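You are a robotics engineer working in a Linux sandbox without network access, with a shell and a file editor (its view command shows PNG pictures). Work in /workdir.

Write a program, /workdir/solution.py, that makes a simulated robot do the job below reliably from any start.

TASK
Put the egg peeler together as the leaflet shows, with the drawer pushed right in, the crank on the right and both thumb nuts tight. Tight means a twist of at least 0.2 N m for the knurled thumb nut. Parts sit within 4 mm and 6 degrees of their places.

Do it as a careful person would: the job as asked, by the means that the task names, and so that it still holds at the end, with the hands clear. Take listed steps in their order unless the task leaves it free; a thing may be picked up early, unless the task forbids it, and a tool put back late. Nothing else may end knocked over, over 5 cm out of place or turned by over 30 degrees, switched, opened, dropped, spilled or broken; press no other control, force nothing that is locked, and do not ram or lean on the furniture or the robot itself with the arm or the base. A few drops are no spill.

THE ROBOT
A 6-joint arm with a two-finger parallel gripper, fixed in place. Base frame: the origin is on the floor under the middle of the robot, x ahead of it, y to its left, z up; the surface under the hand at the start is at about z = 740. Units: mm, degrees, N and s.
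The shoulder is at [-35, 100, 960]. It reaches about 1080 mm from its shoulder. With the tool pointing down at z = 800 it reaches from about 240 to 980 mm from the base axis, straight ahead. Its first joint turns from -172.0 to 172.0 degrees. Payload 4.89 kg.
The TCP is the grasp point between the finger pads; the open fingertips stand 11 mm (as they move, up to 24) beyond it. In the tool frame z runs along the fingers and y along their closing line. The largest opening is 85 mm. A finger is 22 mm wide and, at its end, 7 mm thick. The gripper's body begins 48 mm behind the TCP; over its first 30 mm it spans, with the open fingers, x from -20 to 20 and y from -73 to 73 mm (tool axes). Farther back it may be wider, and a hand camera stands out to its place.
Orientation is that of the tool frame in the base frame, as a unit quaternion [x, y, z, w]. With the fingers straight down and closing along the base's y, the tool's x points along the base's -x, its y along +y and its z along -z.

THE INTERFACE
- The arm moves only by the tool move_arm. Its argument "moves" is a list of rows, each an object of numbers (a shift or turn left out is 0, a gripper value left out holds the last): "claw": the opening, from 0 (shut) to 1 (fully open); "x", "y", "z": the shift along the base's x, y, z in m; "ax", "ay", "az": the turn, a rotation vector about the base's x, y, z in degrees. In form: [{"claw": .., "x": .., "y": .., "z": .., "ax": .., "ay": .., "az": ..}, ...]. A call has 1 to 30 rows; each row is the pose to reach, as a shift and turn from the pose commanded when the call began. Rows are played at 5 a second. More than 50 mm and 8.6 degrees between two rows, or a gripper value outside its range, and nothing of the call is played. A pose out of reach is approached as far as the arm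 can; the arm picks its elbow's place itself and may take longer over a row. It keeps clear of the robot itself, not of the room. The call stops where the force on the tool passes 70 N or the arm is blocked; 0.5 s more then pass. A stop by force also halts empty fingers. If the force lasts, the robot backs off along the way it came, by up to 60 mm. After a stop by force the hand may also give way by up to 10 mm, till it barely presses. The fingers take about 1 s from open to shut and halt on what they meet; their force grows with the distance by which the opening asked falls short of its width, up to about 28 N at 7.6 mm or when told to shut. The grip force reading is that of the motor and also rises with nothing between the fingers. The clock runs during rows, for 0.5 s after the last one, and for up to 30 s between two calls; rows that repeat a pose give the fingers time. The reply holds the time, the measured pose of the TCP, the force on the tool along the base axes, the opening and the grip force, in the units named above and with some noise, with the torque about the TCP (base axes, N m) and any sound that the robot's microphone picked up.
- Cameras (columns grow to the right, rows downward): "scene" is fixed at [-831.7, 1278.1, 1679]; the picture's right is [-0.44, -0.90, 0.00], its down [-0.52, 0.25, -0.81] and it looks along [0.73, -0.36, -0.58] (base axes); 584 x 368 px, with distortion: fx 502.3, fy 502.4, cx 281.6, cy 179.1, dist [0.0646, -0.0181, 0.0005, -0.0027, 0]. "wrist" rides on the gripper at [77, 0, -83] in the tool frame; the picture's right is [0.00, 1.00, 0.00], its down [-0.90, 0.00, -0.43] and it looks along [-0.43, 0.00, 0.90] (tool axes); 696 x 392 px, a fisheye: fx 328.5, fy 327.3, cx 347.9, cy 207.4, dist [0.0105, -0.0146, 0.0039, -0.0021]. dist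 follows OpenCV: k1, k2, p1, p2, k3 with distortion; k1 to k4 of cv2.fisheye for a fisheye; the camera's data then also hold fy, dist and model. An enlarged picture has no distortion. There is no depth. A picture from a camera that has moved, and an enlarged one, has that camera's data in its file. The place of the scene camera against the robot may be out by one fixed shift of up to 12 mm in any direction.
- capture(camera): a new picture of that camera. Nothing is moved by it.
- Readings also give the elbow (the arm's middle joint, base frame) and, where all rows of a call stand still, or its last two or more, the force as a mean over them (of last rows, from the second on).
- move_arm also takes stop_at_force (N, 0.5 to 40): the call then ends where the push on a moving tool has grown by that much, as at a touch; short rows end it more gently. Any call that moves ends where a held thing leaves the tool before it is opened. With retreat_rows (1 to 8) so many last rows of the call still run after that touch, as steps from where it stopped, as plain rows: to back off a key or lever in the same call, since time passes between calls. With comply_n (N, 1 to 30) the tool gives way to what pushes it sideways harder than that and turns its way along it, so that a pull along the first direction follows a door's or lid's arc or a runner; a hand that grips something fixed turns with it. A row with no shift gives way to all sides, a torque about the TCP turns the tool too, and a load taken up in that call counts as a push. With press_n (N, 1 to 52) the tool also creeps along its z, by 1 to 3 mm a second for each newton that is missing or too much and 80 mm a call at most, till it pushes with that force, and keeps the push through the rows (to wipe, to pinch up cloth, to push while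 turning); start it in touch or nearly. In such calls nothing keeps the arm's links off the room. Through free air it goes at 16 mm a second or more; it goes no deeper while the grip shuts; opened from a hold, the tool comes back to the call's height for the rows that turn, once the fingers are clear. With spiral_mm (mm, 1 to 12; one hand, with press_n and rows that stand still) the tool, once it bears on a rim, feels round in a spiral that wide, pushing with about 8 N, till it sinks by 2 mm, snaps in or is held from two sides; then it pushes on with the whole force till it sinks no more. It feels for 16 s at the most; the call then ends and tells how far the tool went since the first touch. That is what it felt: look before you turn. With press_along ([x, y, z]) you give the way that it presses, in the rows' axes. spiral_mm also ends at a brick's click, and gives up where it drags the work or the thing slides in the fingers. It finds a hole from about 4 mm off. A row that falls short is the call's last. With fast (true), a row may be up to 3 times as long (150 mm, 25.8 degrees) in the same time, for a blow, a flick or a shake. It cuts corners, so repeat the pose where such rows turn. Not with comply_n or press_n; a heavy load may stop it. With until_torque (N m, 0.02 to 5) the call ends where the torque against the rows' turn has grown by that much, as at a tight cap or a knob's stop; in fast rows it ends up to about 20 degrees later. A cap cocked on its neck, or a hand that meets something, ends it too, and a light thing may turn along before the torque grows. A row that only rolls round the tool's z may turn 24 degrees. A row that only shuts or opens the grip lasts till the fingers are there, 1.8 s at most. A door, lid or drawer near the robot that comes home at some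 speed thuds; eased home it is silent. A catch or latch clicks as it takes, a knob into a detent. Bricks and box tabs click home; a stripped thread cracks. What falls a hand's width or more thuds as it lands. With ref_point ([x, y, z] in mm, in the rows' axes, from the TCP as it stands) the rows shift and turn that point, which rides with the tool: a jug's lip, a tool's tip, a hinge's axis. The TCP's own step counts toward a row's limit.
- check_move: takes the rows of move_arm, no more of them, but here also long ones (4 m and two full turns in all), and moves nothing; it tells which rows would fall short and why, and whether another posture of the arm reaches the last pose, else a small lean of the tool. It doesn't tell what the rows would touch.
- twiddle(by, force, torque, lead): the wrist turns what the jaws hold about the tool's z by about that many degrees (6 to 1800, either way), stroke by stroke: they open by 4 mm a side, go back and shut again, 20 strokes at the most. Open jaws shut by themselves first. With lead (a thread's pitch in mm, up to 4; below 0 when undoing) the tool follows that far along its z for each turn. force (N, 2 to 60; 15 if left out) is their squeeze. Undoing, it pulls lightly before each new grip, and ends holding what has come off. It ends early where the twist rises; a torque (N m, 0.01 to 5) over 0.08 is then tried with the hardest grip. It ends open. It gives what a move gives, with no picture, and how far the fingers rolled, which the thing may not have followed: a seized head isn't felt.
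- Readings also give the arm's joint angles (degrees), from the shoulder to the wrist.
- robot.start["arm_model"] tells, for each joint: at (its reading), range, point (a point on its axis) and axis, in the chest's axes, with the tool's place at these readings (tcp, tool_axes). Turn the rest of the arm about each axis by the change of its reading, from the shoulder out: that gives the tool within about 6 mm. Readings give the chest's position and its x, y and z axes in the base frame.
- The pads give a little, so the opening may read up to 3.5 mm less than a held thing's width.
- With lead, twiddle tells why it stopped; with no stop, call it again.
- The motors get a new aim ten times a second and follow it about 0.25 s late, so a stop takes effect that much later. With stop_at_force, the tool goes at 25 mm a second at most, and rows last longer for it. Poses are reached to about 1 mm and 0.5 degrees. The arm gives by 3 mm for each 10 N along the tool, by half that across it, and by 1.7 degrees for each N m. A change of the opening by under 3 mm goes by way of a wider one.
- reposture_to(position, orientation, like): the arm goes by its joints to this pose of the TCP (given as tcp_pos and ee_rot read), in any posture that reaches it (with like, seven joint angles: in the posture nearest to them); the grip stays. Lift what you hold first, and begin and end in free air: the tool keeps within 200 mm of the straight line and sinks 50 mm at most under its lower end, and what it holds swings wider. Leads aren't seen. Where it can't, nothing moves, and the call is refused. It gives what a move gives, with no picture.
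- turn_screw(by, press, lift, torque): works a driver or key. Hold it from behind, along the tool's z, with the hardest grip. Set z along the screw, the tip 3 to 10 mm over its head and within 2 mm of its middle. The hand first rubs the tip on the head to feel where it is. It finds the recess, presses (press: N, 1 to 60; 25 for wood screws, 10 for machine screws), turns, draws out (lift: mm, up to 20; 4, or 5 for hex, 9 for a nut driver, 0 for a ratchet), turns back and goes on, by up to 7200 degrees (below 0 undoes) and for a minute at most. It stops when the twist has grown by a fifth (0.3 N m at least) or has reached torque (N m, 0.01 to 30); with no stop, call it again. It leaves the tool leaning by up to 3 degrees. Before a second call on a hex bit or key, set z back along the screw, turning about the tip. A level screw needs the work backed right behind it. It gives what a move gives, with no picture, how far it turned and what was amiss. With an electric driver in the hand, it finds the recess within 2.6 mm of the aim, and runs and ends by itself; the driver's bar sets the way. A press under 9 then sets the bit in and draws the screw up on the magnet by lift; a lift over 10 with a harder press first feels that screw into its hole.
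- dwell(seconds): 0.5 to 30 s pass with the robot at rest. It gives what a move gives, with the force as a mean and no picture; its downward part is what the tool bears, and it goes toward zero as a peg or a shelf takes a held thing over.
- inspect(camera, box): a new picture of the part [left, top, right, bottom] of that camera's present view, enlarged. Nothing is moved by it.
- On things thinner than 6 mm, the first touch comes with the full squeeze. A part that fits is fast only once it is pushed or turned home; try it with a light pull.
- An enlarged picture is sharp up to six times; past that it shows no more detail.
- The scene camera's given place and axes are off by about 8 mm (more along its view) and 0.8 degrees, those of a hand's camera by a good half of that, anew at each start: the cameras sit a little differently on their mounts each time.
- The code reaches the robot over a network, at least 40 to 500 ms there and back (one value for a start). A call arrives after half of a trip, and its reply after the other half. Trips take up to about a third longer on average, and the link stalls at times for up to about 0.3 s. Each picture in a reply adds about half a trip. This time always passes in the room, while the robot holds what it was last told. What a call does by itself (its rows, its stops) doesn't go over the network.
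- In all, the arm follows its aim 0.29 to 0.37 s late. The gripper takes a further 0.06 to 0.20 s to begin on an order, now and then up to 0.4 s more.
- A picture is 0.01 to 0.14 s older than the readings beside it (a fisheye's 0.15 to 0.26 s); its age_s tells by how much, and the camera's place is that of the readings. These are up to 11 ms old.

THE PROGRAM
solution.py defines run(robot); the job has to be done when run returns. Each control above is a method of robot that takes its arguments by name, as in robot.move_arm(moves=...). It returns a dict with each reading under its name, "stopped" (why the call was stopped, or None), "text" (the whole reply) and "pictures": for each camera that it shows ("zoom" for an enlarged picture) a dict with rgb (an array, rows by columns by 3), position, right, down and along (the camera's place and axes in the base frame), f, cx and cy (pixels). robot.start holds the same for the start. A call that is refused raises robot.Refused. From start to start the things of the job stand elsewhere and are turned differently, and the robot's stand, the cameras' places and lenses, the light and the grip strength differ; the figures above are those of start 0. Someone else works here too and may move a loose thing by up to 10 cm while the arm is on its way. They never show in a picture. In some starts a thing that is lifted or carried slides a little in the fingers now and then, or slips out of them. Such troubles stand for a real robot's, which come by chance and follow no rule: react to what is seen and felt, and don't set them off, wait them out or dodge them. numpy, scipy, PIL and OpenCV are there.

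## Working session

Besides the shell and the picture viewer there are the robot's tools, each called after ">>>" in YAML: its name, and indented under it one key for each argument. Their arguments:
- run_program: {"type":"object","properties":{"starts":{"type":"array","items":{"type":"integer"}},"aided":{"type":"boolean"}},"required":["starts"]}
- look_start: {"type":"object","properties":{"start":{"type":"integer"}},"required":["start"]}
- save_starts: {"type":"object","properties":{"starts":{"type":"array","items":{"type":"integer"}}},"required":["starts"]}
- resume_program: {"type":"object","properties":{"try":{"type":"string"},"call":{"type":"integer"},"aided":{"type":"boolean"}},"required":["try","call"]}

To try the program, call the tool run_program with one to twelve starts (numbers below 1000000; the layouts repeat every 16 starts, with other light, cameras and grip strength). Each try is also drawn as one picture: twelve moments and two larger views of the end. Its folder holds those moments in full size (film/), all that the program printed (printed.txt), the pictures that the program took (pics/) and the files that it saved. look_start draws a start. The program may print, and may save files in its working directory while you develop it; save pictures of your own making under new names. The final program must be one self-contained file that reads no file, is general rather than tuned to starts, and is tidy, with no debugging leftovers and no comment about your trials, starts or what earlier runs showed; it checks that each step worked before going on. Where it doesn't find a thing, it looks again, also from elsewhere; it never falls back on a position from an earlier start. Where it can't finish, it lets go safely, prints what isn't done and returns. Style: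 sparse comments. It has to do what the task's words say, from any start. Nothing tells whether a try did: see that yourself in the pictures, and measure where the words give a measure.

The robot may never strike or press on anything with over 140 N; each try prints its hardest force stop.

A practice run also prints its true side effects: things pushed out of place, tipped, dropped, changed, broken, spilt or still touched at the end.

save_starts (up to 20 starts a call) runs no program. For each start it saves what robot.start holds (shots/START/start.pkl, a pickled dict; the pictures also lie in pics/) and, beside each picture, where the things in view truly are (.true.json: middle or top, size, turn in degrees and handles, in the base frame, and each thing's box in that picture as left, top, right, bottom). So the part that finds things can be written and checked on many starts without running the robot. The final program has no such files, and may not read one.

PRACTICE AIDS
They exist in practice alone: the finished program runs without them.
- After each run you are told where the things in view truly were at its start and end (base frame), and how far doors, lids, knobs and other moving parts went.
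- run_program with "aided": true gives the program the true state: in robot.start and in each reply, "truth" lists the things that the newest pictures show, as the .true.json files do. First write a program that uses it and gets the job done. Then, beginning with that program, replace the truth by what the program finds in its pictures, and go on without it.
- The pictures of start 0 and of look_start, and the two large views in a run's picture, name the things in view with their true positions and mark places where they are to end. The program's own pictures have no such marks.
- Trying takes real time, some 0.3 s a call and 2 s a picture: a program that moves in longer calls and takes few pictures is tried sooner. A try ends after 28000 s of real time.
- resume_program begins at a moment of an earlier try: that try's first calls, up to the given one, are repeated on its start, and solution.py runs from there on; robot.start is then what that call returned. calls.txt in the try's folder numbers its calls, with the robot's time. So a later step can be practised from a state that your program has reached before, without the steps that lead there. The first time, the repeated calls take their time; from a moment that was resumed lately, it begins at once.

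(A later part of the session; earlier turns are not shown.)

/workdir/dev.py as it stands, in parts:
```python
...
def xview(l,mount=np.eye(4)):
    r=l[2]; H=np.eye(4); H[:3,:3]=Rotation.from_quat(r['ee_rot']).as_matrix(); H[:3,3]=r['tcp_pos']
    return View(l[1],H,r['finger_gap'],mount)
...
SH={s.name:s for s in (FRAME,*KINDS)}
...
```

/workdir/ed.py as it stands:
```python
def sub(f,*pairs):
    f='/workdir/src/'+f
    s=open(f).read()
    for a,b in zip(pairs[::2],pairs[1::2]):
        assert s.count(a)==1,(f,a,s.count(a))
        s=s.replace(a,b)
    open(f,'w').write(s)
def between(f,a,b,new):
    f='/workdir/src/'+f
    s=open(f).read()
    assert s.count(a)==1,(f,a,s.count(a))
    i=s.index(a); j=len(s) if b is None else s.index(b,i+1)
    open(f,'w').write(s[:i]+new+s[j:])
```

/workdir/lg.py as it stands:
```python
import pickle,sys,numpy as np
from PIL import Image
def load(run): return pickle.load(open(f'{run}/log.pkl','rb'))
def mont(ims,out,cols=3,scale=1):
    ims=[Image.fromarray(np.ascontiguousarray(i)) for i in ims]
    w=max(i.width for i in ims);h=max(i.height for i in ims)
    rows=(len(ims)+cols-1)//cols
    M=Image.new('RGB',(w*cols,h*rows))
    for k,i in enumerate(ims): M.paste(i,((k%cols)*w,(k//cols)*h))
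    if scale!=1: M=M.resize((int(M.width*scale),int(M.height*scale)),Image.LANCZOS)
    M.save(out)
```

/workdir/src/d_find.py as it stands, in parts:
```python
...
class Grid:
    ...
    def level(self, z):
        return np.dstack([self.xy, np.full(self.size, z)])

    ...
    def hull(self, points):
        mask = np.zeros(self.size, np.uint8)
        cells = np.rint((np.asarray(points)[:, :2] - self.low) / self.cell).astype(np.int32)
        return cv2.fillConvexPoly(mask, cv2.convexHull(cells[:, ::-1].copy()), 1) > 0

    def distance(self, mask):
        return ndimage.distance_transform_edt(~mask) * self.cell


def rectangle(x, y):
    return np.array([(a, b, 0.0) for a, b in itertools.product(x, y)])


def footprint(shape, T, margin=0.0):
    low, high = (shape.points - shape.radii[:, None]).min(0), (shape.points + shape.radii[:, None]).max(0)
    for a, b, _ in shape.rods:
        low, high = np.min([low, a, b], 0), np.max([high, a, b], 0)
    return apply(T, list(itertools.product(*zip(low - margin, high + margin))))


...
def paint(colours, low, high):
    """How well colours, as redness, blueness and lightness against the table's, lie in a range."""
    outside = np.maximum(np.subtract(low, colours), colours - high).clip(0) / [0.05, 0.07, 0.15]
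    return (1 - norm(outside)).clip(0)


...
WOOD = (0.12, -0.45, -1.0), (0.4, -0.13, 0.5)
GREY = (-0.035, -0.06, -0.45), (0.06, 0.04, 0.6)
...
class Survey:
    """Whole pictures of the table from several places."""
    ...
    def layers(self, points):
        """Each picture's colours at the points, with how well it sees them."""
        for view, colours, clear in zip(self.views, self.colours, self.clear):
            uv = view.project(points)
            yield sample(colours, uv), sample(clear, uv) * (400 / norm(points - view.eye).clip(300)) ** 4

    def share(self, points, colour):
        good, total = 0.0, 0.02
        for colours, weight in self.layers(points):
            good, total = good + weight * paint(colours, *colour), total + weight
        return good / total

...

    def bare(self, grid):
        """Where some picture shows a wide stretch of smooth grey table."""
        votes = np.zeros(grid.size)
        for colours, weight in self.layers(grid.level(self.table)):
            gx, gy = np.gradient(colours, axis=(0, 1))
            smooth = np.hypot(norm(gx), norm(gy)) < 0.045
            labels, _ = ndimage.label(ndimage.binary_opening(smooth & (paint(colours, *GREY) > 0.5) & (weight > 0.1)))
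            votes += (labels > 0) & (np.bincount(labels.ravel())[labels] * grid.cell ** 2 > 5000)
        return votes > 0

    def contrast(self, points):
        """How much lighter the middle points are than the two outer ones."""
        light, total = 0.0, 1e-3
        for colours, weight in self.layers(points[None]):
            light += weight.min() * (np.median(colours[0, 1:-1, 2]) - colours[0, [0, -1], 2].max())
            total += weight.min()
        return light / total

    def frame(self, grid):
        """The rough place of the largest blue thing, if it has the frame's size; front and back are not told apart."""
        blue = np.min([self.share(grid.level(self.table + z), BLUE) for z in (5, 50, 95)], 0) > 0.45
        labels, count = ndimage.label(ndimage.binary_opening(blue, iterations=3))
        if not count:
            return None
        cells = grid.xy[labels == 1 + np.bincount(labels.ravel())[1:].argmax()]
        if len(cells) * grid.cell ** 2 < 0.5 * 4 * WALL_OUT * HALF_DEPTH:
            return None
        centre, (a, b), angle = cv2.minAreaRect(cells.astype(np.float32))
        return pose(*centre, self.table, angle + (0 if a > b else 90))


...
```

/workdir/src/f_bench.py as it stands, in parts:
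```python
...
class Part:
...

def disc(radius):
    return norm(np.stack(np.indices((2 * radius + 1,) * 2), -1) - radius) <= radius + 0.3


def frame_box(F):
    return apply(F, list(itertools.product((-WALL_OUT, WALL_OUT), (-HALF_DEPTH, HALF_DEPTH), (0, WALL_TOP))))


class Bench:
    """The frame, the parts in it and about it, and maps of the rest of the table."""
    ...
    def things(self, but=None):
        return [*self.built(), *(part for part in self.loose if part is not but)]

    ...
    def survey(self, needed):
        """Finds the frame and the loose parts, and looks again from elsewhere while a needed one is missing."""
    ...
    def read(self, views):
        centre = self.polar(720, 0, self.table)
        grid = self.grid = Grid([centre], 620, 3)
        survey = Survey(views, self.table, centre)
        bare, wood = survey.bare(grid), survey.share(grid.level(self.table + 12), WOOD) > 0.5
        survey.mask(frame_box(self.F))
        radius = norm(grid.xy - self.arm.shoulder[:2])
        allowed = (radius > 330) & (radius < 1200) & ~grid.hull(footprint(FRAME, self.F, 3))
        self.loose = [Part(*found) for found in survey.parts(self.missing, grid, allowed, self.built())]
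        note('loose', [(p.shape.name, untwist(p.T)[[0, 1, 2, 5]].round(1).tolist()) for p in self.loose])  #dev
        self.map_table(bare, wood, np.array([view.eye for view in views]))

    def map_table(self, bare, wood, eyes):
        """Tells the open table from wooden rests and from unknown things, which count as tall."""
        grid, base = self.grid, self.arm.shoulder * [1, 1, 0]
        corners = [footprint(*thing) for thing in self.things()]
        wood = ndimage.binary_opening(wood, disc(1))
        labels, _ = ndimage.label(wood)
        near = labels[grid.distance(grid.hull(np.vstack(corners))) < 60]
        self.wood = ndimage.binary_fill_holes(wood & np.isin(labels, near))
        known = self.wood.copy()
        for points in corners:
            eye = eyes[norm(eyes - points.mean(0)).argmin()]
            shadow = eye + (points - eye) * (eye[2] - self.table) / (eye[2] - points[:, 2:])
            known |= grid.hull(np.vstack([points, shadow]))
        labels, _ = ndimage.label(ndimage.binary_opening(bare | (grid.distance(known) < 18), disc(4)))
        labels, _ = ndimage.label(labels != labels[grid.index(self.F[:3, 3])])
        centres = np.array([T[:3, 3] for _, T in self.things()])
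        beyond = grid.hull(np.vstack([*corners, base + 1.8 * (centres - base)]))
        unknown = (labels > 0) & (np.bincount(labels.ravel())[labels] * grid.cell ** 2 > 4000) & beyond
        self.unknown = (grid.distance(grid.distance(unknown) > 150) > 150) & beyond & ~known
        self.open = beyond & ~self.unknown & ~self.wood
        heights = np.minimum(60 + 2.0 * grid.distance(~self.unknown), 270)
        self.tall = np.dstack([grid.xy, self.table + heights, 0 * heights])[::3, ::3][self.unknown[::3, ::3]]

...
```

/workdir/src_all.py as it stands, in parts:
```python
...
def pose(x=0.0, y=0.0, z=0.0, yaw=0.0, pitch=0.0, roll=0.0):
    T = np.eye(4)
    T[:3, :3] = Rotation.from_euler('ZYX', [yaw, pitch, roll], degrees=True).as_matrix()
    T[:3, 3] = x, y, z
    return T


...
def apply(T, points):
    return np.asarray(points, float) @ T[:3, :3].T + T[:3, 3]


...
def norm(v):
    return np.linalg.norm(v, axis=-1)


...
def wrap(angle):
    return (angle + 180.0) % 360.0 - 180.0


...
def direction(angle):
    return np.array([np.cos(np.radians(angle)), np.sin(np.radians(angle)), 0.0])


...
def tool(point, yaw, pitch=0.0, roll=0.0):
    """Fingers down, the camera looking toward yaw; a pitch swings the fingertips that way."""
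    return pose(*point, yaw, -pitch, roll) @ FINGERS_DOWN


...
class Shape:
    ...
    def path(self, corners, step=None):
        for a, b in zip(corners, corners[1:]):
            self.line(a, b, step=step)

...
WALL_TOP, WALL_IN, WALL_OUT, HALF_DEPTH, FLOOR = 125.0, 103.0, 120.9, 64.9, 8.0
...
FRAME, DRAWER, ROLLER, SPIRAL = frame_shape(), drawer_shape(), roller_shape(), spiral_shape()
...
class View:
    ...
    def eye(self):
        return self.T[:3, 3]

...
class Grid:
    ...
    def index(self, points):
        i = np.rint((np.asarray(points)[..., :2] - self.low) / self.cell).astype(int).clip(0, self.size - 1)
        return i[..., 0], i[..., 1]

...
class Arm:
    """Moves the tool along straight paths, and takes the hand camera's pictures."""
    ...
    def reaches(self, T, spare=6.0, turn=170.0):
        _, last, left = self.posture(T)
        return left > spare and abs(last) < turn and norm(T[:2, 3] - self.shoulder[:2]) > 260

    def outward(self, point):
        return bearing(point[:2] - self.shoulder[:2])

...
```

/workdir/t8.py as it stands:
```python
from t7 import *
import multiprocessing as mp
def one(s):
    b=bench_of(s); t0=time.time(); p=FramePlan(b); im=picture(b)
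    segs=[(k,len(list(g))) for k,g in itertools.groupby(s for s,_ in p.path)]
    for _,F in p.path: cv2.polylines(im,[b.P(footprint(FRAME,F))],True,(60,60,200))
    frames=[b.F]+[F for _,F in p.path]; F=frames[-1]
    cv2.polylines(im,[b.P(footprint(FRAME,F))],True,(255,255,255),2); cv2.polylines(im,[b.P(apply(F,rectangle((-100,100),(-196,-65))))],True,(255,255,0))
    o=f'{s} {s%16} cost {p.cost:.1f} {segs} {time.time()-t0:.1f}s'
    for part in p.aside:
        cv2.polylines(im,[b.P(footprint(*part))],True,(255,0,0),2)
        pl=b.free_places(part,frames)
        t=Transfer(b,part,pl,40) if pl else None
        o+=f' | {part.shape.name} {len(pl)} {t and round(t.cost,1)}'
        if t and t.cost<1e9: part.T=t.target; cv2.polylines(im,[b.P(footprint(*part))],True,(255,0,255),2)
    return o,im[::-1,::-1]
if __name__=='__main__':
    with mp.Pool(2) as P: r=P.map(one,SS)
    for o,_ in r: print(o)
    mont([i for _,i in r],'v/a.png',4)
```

View /workdir/v/a.png

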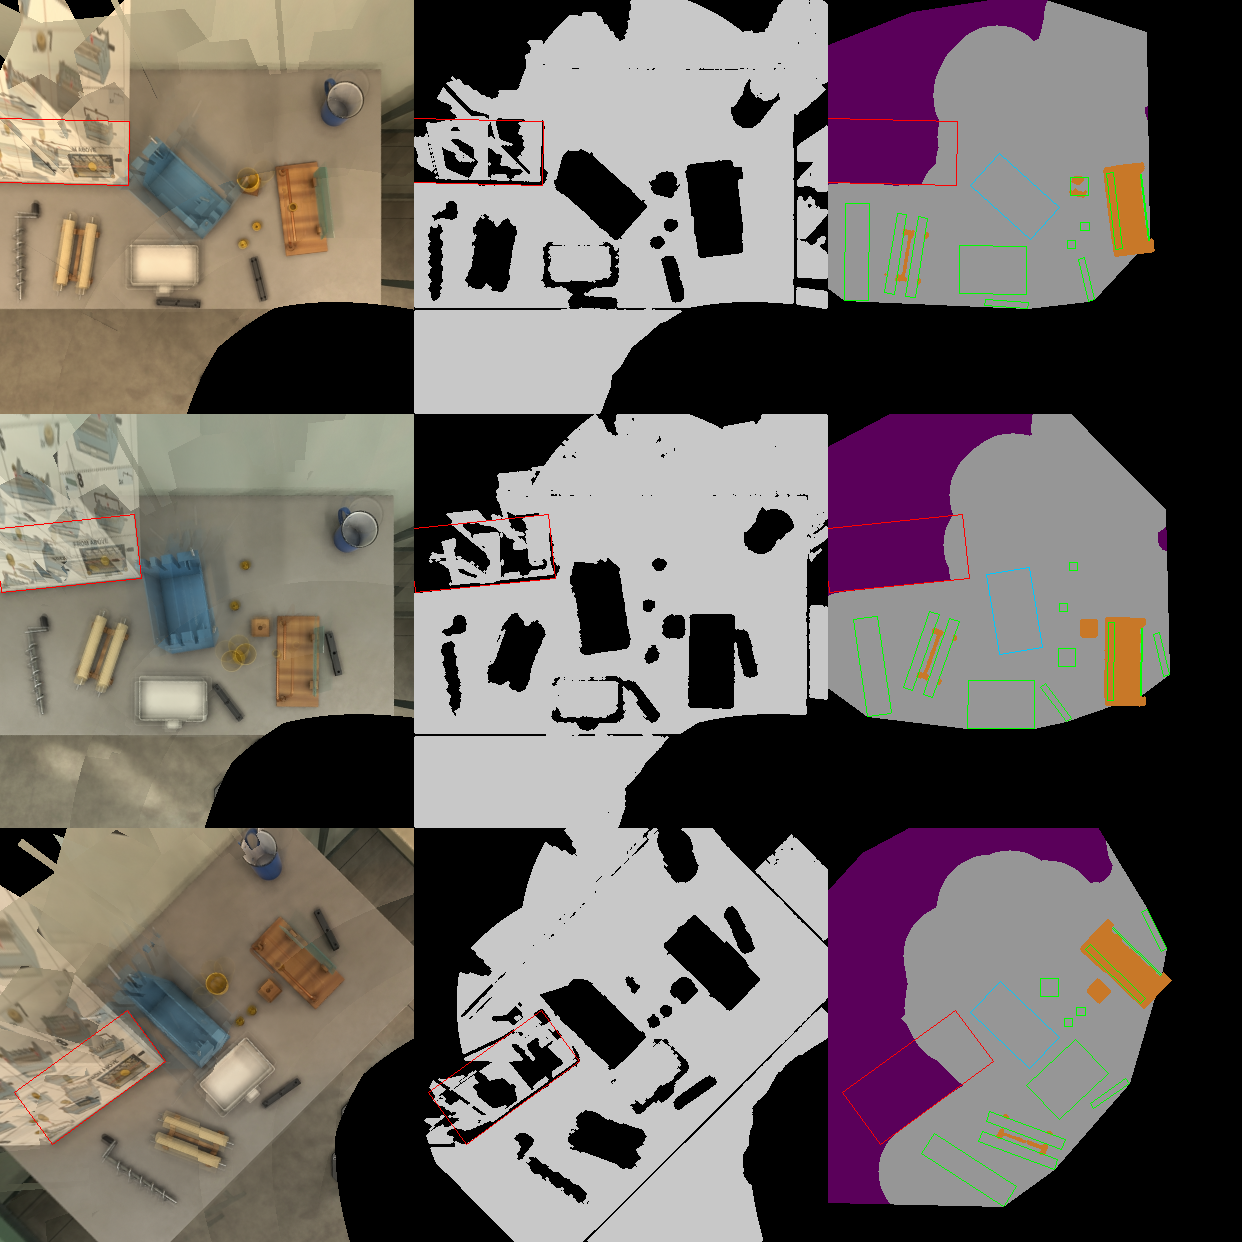

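```bash
cd /workdir; cat > e2.py <<'EOF'
from ed import *
between('d_find.py',"    def bare(self, grid):","    def contrast(",'''    def bare(self, grid):
        """Where some picture shows a wide stretch of smooth grey table."""
        votes = np.zeros(grid.size)
        for colours, weight in self.layers(grid.level(self.table)):
            gx, gy = np.gradient(colours, axis=(0, 1))
            smooth = (np.hypot(norm(gx), norm(gy)) < 0.045) & (paint(colours, *GREY) > 0.5)
            votes += areas(ndimage.binary_opening(smooth & (weight > 0.1))) * grid.cell ** 2 > 5000
        return votes > 0

    def screened(self, grid, boxes):
        """Where the boxes hide the table from all pictures that reach there."""
        reached, seen = np.zeros((2, *grid.size), bool)
        for view, (_, weight) in zip(self.views, self.layers(grid.level(self.table))):
            height = view.eye[2] - self.table
            shadows = [grid.hull(view.eye + (box - view.eye) * height / (view.eye[2] - box[:, 2:])) for box in boxes]
            reached |= weight > 0.1
            seen |= (weight > 0.1) & ~np.any(shadows, 0)
        return reached & ~seen

''')
sub('d_find.py',"def rectangle(x, y):",'''def areas(mask):
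    """For each cell of the mask, the size of its connected patch."""
    labels, _ = ndimage.label(mask)
    return np.bincount(labels.ravel())[labels] * mask


def disc(radius):
    return norm(np.stack(np.indices((2 * radius + 1,) * 2), -1) - radius) <= radius + 0.3


def rectangle(x, y):''',
'''        labels, count = ndimage.label(ndimage.binary_opening(blue, iterations=3))
        if not count:
            return None
        cells = grid.xy[labels == 1 + np.bincount(labels.ravel())[1:].argmax()]
        if len(cells) * grid.cell ** 2 < 0.5 * 4 * WALL_OUT * HALF_DEPTH:
            return None
''','''        sizes = areas(ndimage.binary_opening(blue, iterations=3))
        if sizes.max() * grid.cell ** 2 < 0.5 * 4 * WALL_OUT * HALF_DEPTH:
            return None
        cells = grid.xy[sizes == sizes.max()]
''')
sub('f_bench.py','''def disc(radius):
    return norm(np.stack(np.indices((2 * radius + 1,) * 2), -1) - radius) <= radius + 0.3


''','',
"        bare, wood = survey.bare(grid), survey.share(grid.level(self.table + 12), WOOD) > 0.5\n","",
"self.map_table(bare, wood, np.array([view.eye for view in views]))","self.map_table(Survey(views, self.table, centre))")
between('f_bench.py',"    def map_table(","        self.open = ",'''    def map_table(self, survey):
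        """Tells the open table from wooden rests and from unknown things, which count as tall."""
        grid, base = self.grid, self.arm.shoulder * [1, 1, 0]
        boxes = [frame_box(self.F), *(footprint(*part) for part in self.loose)]
        wood = ndimage.binary_opening(survey.share(grid.level(self.table + 12), WOOD) > 0.5, disc(1))
        labels, _ = ndimage.label(wood)
        near = labels[grid.distance(grid.hull(np.vstack(boxes))) < 60]
        self.wood = ndimage.binary_fill_holes(wood & np.isin(labels, near))
        known = np.any([self.wood, *(grid.hull(footprint(*thing)) for thing in self.things())], 0)
        bare = survey.bare(grid)
        table = areas(ndimage.binary_opening(bare, disc(4))) * grid.cell ** 2 > 30000
        other = ~table & (grid.distance(known) > 16) & (grid.distance(survey.screened(grid, boxes)) > 8)
        labels, _ = ndimage.label(ndimage.binary_opening(other, disc(2)))
        rough = np.bincount(labels.ravel(), ~bare.ravel())[labels] * grid.cell ** 2
        centres = np.array([T[:3, 3] for _, T in self.things()])
        beyond = grid.hull(np.vstack([*boxes, base + 1.8 * (centres - base)]))
        unknown = (labels > 0) & (rough > 3000) & beyond
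        self.unknown = (grid.distance(grid.distance(unknown) > 150) > 150) & beyond & ~known
''')
EOF
python e2.py; cat > t7.py <<'EOF'
from dev import *
class R: pass
def bench_of(s):
    d=pickle.load(open(f'v/sv{s}.pkl','rb')); r=R(); r.start=pickle.load(open(f'shots/{s%16}/start.pkl','rb'))
    arm=Arm(r); b=Bench(arm); b.F=d['F']; b.loose=[Part(SH[n],T) for n,T in d['parts']]; b.grid=Grid([d['mid']],620,3)
    log,_=load(f"runs/010_start{s}"); b.views=[xview(l,d['mount']) for l in log if l[0]=='survey']
    b.map_table(Survey(b.views,b.table,d['mid'])); b.truth=d['truth']; return b
def picture(b):
    G=b.grid; im=np.zeros((*G.size,3),np.uint8); im[b.open]=150; im[b.wood]=(200,120,40); im[b.unknown]=(90,0,90)
    b.P=lambda p:cv2.convexHull(np.rint((p[:,:2]-G.low)/3).astype(np.int32)[:,::-1].copy())
    for sh,T in b.loose: cv2.polylines(im,[b.P(footprint(sh,T))],True,(0,255,0))
    cv2.polylines(im,[b.P(footprint(FRAME,b.F))],True,(0,200,255))
    for t in b.truth:
        if 'leaf' in t['name']: cv2.polylines(im,[b.P(apply(pose(*t['centre'],t['yaw']),rectangle((-210,210),(-96,96))))],True,(255,0,0))
    return im
SS=[32,33,34,35,36,37,40,42,43,45,46,47]
EOF
python t8.py
```

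```text
32 0 cost 1.7 [(np.int64(1), 16)] 1.6s
33 1 cost 1.5 [(np.int64(-1), 15)] 1.5s
34 2 cost 1.3 [(np.int64(1), 6)] 1.5s
35 3 cost 4.1 [(np.int64(1), 48)] 1.6s | shell drawer 0 None | rubber roller 20 1.4
36 4 cost 1.4 [(np.int64(-1), 13)] 1.6s
37 5 cost 2.0 [(np.int64(1), 3)] 1.7s
40 8 cost 1.6 [(np.int64(-1), 12)] 1.6s
42 10 cost 5.9 [(np.int64(1), 18)] 1.6s | shell drawer 0 None | thumb nut 4 2.3
43 11 cost 1.7 [(np.int64(-1), 8)] 1.6s
45 13 cost 0.1 [] 0.0s
46 14 cost 0.3 [] 0.0s
47 15 cost 1.3 [(np.int64(-1), 9)] 1.6s
```

View /workdir/v/a.png

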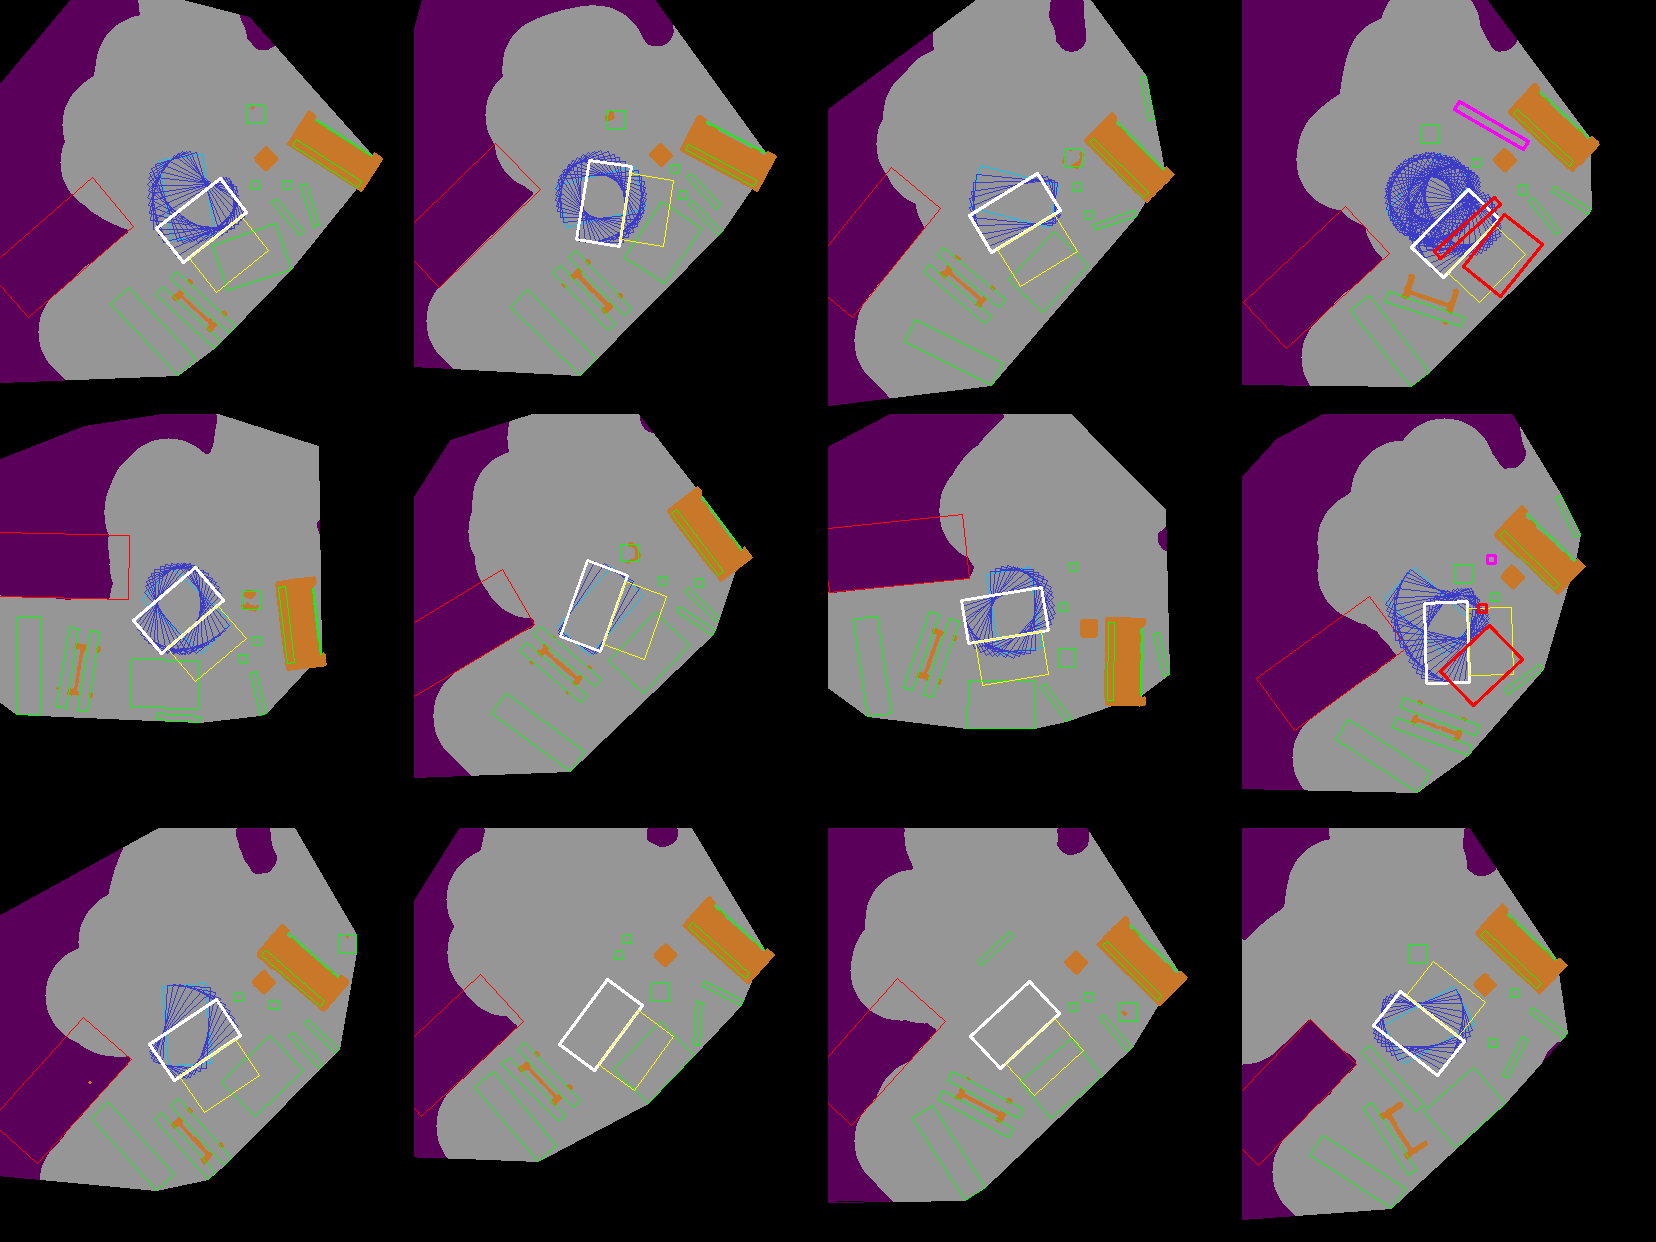

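```bash
cd /workdir; cat > e3.py <<'EOF'
from ed import *
sub('f_bench.py',"labels, _ = ndimage.label(ndimage.binary_opening(other, disc(2)))","labels, _ = ndimage.label(other, np.ones((3, 3)))",
"        self.unknown = (grid.distance(grid.distance(unknown) > 150) > 150) & beyond & ~known\n",
"""        unknown = np.any([unknown[grid.index(base[:2] + k * (grid.xy - base[:2]))] for k in np.arange(1, 0.8, -0.01)], 0)
        self.unknown = (grid.distance(grid.distance(unknown) > 60) > 60) & beyond & ~known
""")
EOF
python e3.py; cat > t10.py <<'EOF'
from t7 import *
import glob
for s in range(16):
    tr=json.load(open(glob.glob(f'shots/{s}/pics/*scene.true.json')[0]))
    tr=tr if isinstance(tr,list) else tr.get('things',tr)
    st=pickle.load(open(f'shots/{s}/start.pkl','rb')); r=R(); r.start=st; arm=Arm(r)
    f=[t for t in tr if 'frame' in t['name']]
    if not f: print(s,'no frame'); continue
    f=f[0]; F=pose(*f['centre'][:2],740,f['yaw'])
    rad=lambda p:int(norm(apply(F,p)[:2]-arm.shoulder[:2]))
    print(s,'yaw rel',int(wrap(f['yaw']+90-arm.outward(F[:3,3]))),'centre',rad((0,0,0)),'studs',rad((-112,-55,0)),rad((112,-55,0)),'handle',rad((0,-215,0)),'shoulder',arm.shoulder)
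EOF
python t10.py; python - <<'EOF'
import sys; sys.path.insert(0,'/workdir')
from t7 import *
b=bench_of(35)
for z in (800,850,900,950,1000,1050):
    print(z,[max(r for r in range(700,1100,5) if b.arm.reaches(tool(b.arm.shoulder*[1,1,0]+r*direction(60)+z*Z,60,p),8)) for p in (0,8,16,24)])
EOF
```

```text
0 yaw rel -153 centre 868 studs 970 877 handle 1065 shoulder [ 59.8  -0.1 960. ]
1 yaw rel 130 centre 817 studs 777 939 handle 971 shoulder [ 59.9   0.1 960. ]
2 yaw rel -84 centre 813 studs 921 697 handle 818 shoulder [ 60.   0. 960.]
3 yaw rel -20 centre 885 studs 882 798 handle 688 shoulder [ 60.    0.1 960. ]
4 yaw rel 108 centre 787 studs 704 911 handle 880 shoulder [ 59.9   0.1 959.9]
5 yaw rel -23 centre 796 studs 801 705 handle 606 shoulder [ 59.8   0.1 960. ]
6 yaw rel -68 centre 777 studs 866 652 handle 726 shoulder [ 60.   -0.1 959.9]
7 yaw rel -28 centre 758 studs 773 660 handle 578 shoulder [ 60.    0.1 960. ]
8 yaw rel 66 centre 794 studs 669 880 handle 737 shoulder [ 60.    0.1 959.8]
9 yaw rel -39 centre 808 studs 846 696 handle 657 shoulder [ 60.   -0.2 960. ]
10 yaw rel -108 centre 892 studs 1016 808 handle 981 shoulder [ 60.   -0.1 960.1]
11 yaw rel 28 centre 862 studs 763 877 handle 682 shoulder [ 60.    0.1 960. ]
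12 yaw rel -27 centre 785 studs 798 688 handle 603 shoulder [ 59.9   0.  959.9]
13 yaw rel -18 centre 707 studs 702 626 handle 508 shoulder [ 60.    0.1 960. ]
14 yaw rel -25 centre 750 studs 760 656 handle 565 shoulder [ 59.9  -0.1 960. ]
15 yaw rel 143 centre 716 studs 705 828 handle 899 shoulder [ 59.8   0.  960.1]
800 [910, 945, 980, 1005]
850 [905, 940, 975, 1005]
900 [895, 930, 965, 995]
950 [885, 920, 955, 990]
1000 [865, 905, 940, 975]
1050 [845, 885, 925, 960]
```

```bash
cd /workdir; cat > t10.py <<'EOF'
from t7 import *
for name,mid in (('water funnel',33),('rubber roller',0),('splash guard',37.5),('spray pipe',44.5),('thumb nut',7.5),('bearing bar',8),('feed spiral',0),('shell drawer',17)):
    o=[]
    for s in SS:
        d=pickle.load(open(f'v/sv{s}.pkl','rb'))
        for n,T in d['parts']:
            if n==name:
                t=min((t for t in d['truth'] if KEY[n] in t['name']),key=lambda t:norm(t['centre']-T[:3,3]))
                o.append(f"{T[2,3]-d['F'][2,3]:.1f}/{t['centre'][2]-740-mid:.1f}")
    print(name,' '.join(o))
print([round(pickle.load(open(f'v/sv{s}.pkl','rb'))['F'][2,3],1) for s in SS])
d=pickle.load(open(f'v/sv32.pkl','rb'))
for t in d['truth']: print(t['name'],t['centre'],t['size'])
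EOF
python t10.py; grep -h STOPPED runs/013_*/log.txt | cut -c1-250 | head
```

```text
water funnel -0.7/0.0 -1.2/0.0 3.4/5.0 -2.1/0.0 3.2/5.0 3.2/5.0 -0.5/0.0 -0.6/0.0 -1.4/0.0 -0.6/0.0 -1.8/0.0 -0.6/0.0
rubber roller 21.3/21.0 21.1/21.0 21.5/21.0 21.7/21.0 21.4/21.0 21.9/21.0 21.4/21.0 14.9/15.0 21.6/21.0 21.5/21.0 21.8/21.0 21.6/21.0 21.1/21.0 20.4/21.0 21.2/21.0 21.6/21.0 22.1/21.0 21.8/21.0 22.2/21.0 22.0/21.0 21.3/21.0 21.5/21.0 21.3/21.0 16.1/15.0
splash guard 5.9/5.5 2.9/5.5 5.2/5.5 6.3/5.5 6.9/5.5 5.1/5.5 4.4/5.5 5.3/5.5 4.3/5.5 5.4/5.5 3.9/5.5 5.7/5.5
spray pipe 5.7/5.5 4.8/5.5 5.3/5.5 5.2/5.5 5.6/5.5 3.3/5.5 4.3/5.5 4.0/5.5 5.1/5.5 3.4/5.5 3.9/5.5 5.4/5.5
thumb nut -0.6/-0.5 -0.5/-0.5 -0.5/-0.5 -1.2/-0.5 -0.9/-0.5 -0.2/-0.5 -0.8/-0.5 -1.0/-0.5 -0.5/-0.5 -1.4/-0.5 -2.0/-0.5 -1.4/-0.5 -1.4/-0.5 -1.0/-0.5 -1.5/-0.5 -1.9/-0.5 -1.7/-0.5 -1.6/-0.5 -2.3/-0.5 -1.1/-0.5 -1.7/-0.5 -1.3/-0.5 -1.1/-0.5 -0.9/-0.5
bearing bar -0.7/0.0 -0.4/0.0 -0.5/0.0 -0.4/0.0 -0.5/0.0 -0.3/0.0 -0.7/0.0 -0.4/0.0 0.1/0.0 -0.3/0.0 -0.4/0.0 -0.4/0.0 -2.7/0.0 -1.0/0.0 -1.2/0.0 -0.6/0.0 -0.1/0.0 -0.2/0.0 -1.2/0.0 -0.5/0.0 -0.2/0.0 -0.2/0.0 -0.6/0.0 -0.2/0.0
feed spiral 17.4/12.0 15.8/12.0 15.8/12.0 15.3/12.0 15.2/12.0 15.6/12.0 17.0/12.0 17.3/12.0 17.6/12.0 16.1/12.0 17.4/12.0 17.1/12.0
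shell drawer -0.2/0.0 1.1/0.0 -0.4/0.0 0.3/0.0 0.5/0.0 -0.3/0.0 -0.3/0.0 0.0/0.0 0.1/0.0 0.4/0.0 0.1/0.0 0.4/0.0
[np.float64(739.0), np.float64(739.1), np.float64(739.7), np.float64(739.5), np.float64(740.0), np.float64(739.7), np.float64(738.6), np.float64(739.1), np.float64(739.1), np.float64(739.0), np.float64(739.1), np.float64(739.4)]
egg peeler frame [332.0, 825.0, 817.0] [242.0, 130.0, 155.0]
shell drawer [150.0, 631.0, 757.0] [200.0, 144.0, 34.0]
rubber roller [-31.0, 820.0, 761.0] [238.0, 29.0, 29.0]
rubber roller [16.0, 776.0, 761.0] [238.0, 29.0, 29.0]
feed spiral with crank [-72.0, 925.0, 752.0] [288.0, 30.0, 69.0]
bearing bar [273.0, 522.0, 748.0] [18.0, 130.0, 16.0]
bearing bar [307.0, 456.0, 748.0] [18.0, 130.0, 16.0]
copper spray pipe [432.0, 404.0, 790.0] [235.0, 20.0, 89.0]
water funnel [578.0, 619.0, 773.0] [53.0, 53.0, 66.0]
splash guard [510.0, 355.0, 783.0] [200.0, 4.0, 75.0]
knurled thumb nut [368.0, 619.0, 747.0] [25.0, 24.0, 15.0]
knurled thumb nut [369.0, 522.0, 747.0] [25.0, 24.0, 15.0]
drying stand [470.0, 380.0, 752.0] [125.0, 270.0, 24.0]
funnel block [446.0, 587.0, 750.0] [50.0, 50.0, 21.0]
roller rest [-7.0, 798.0, 749.0] [110.0, 156.0, 18.0]
blue tea mug [820.0, 608.0, 780.0] [118.0, 86.0, 80.0]
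leaflet [179.0, 1205.0, 873.0] [420.0, 193.0, 265.0]
  68  176.9 STOPPED stopped in row 2: it sank and bears again, or is held from two sides; the commanded pose is now the measured one
  39   99.3 STOPPED stopped in row 8: the held thing left the tool; the commanded pose is now the measured one
  76  202.2 STOPPED stopped in row 2: it sank and bears again, or is held from two sides; the commanded pose is now the measured one
  87  227.5 STOPPED stopped in row 2: it sank and bears again, or is held from two sides; the commanded pose is now the measured one
```

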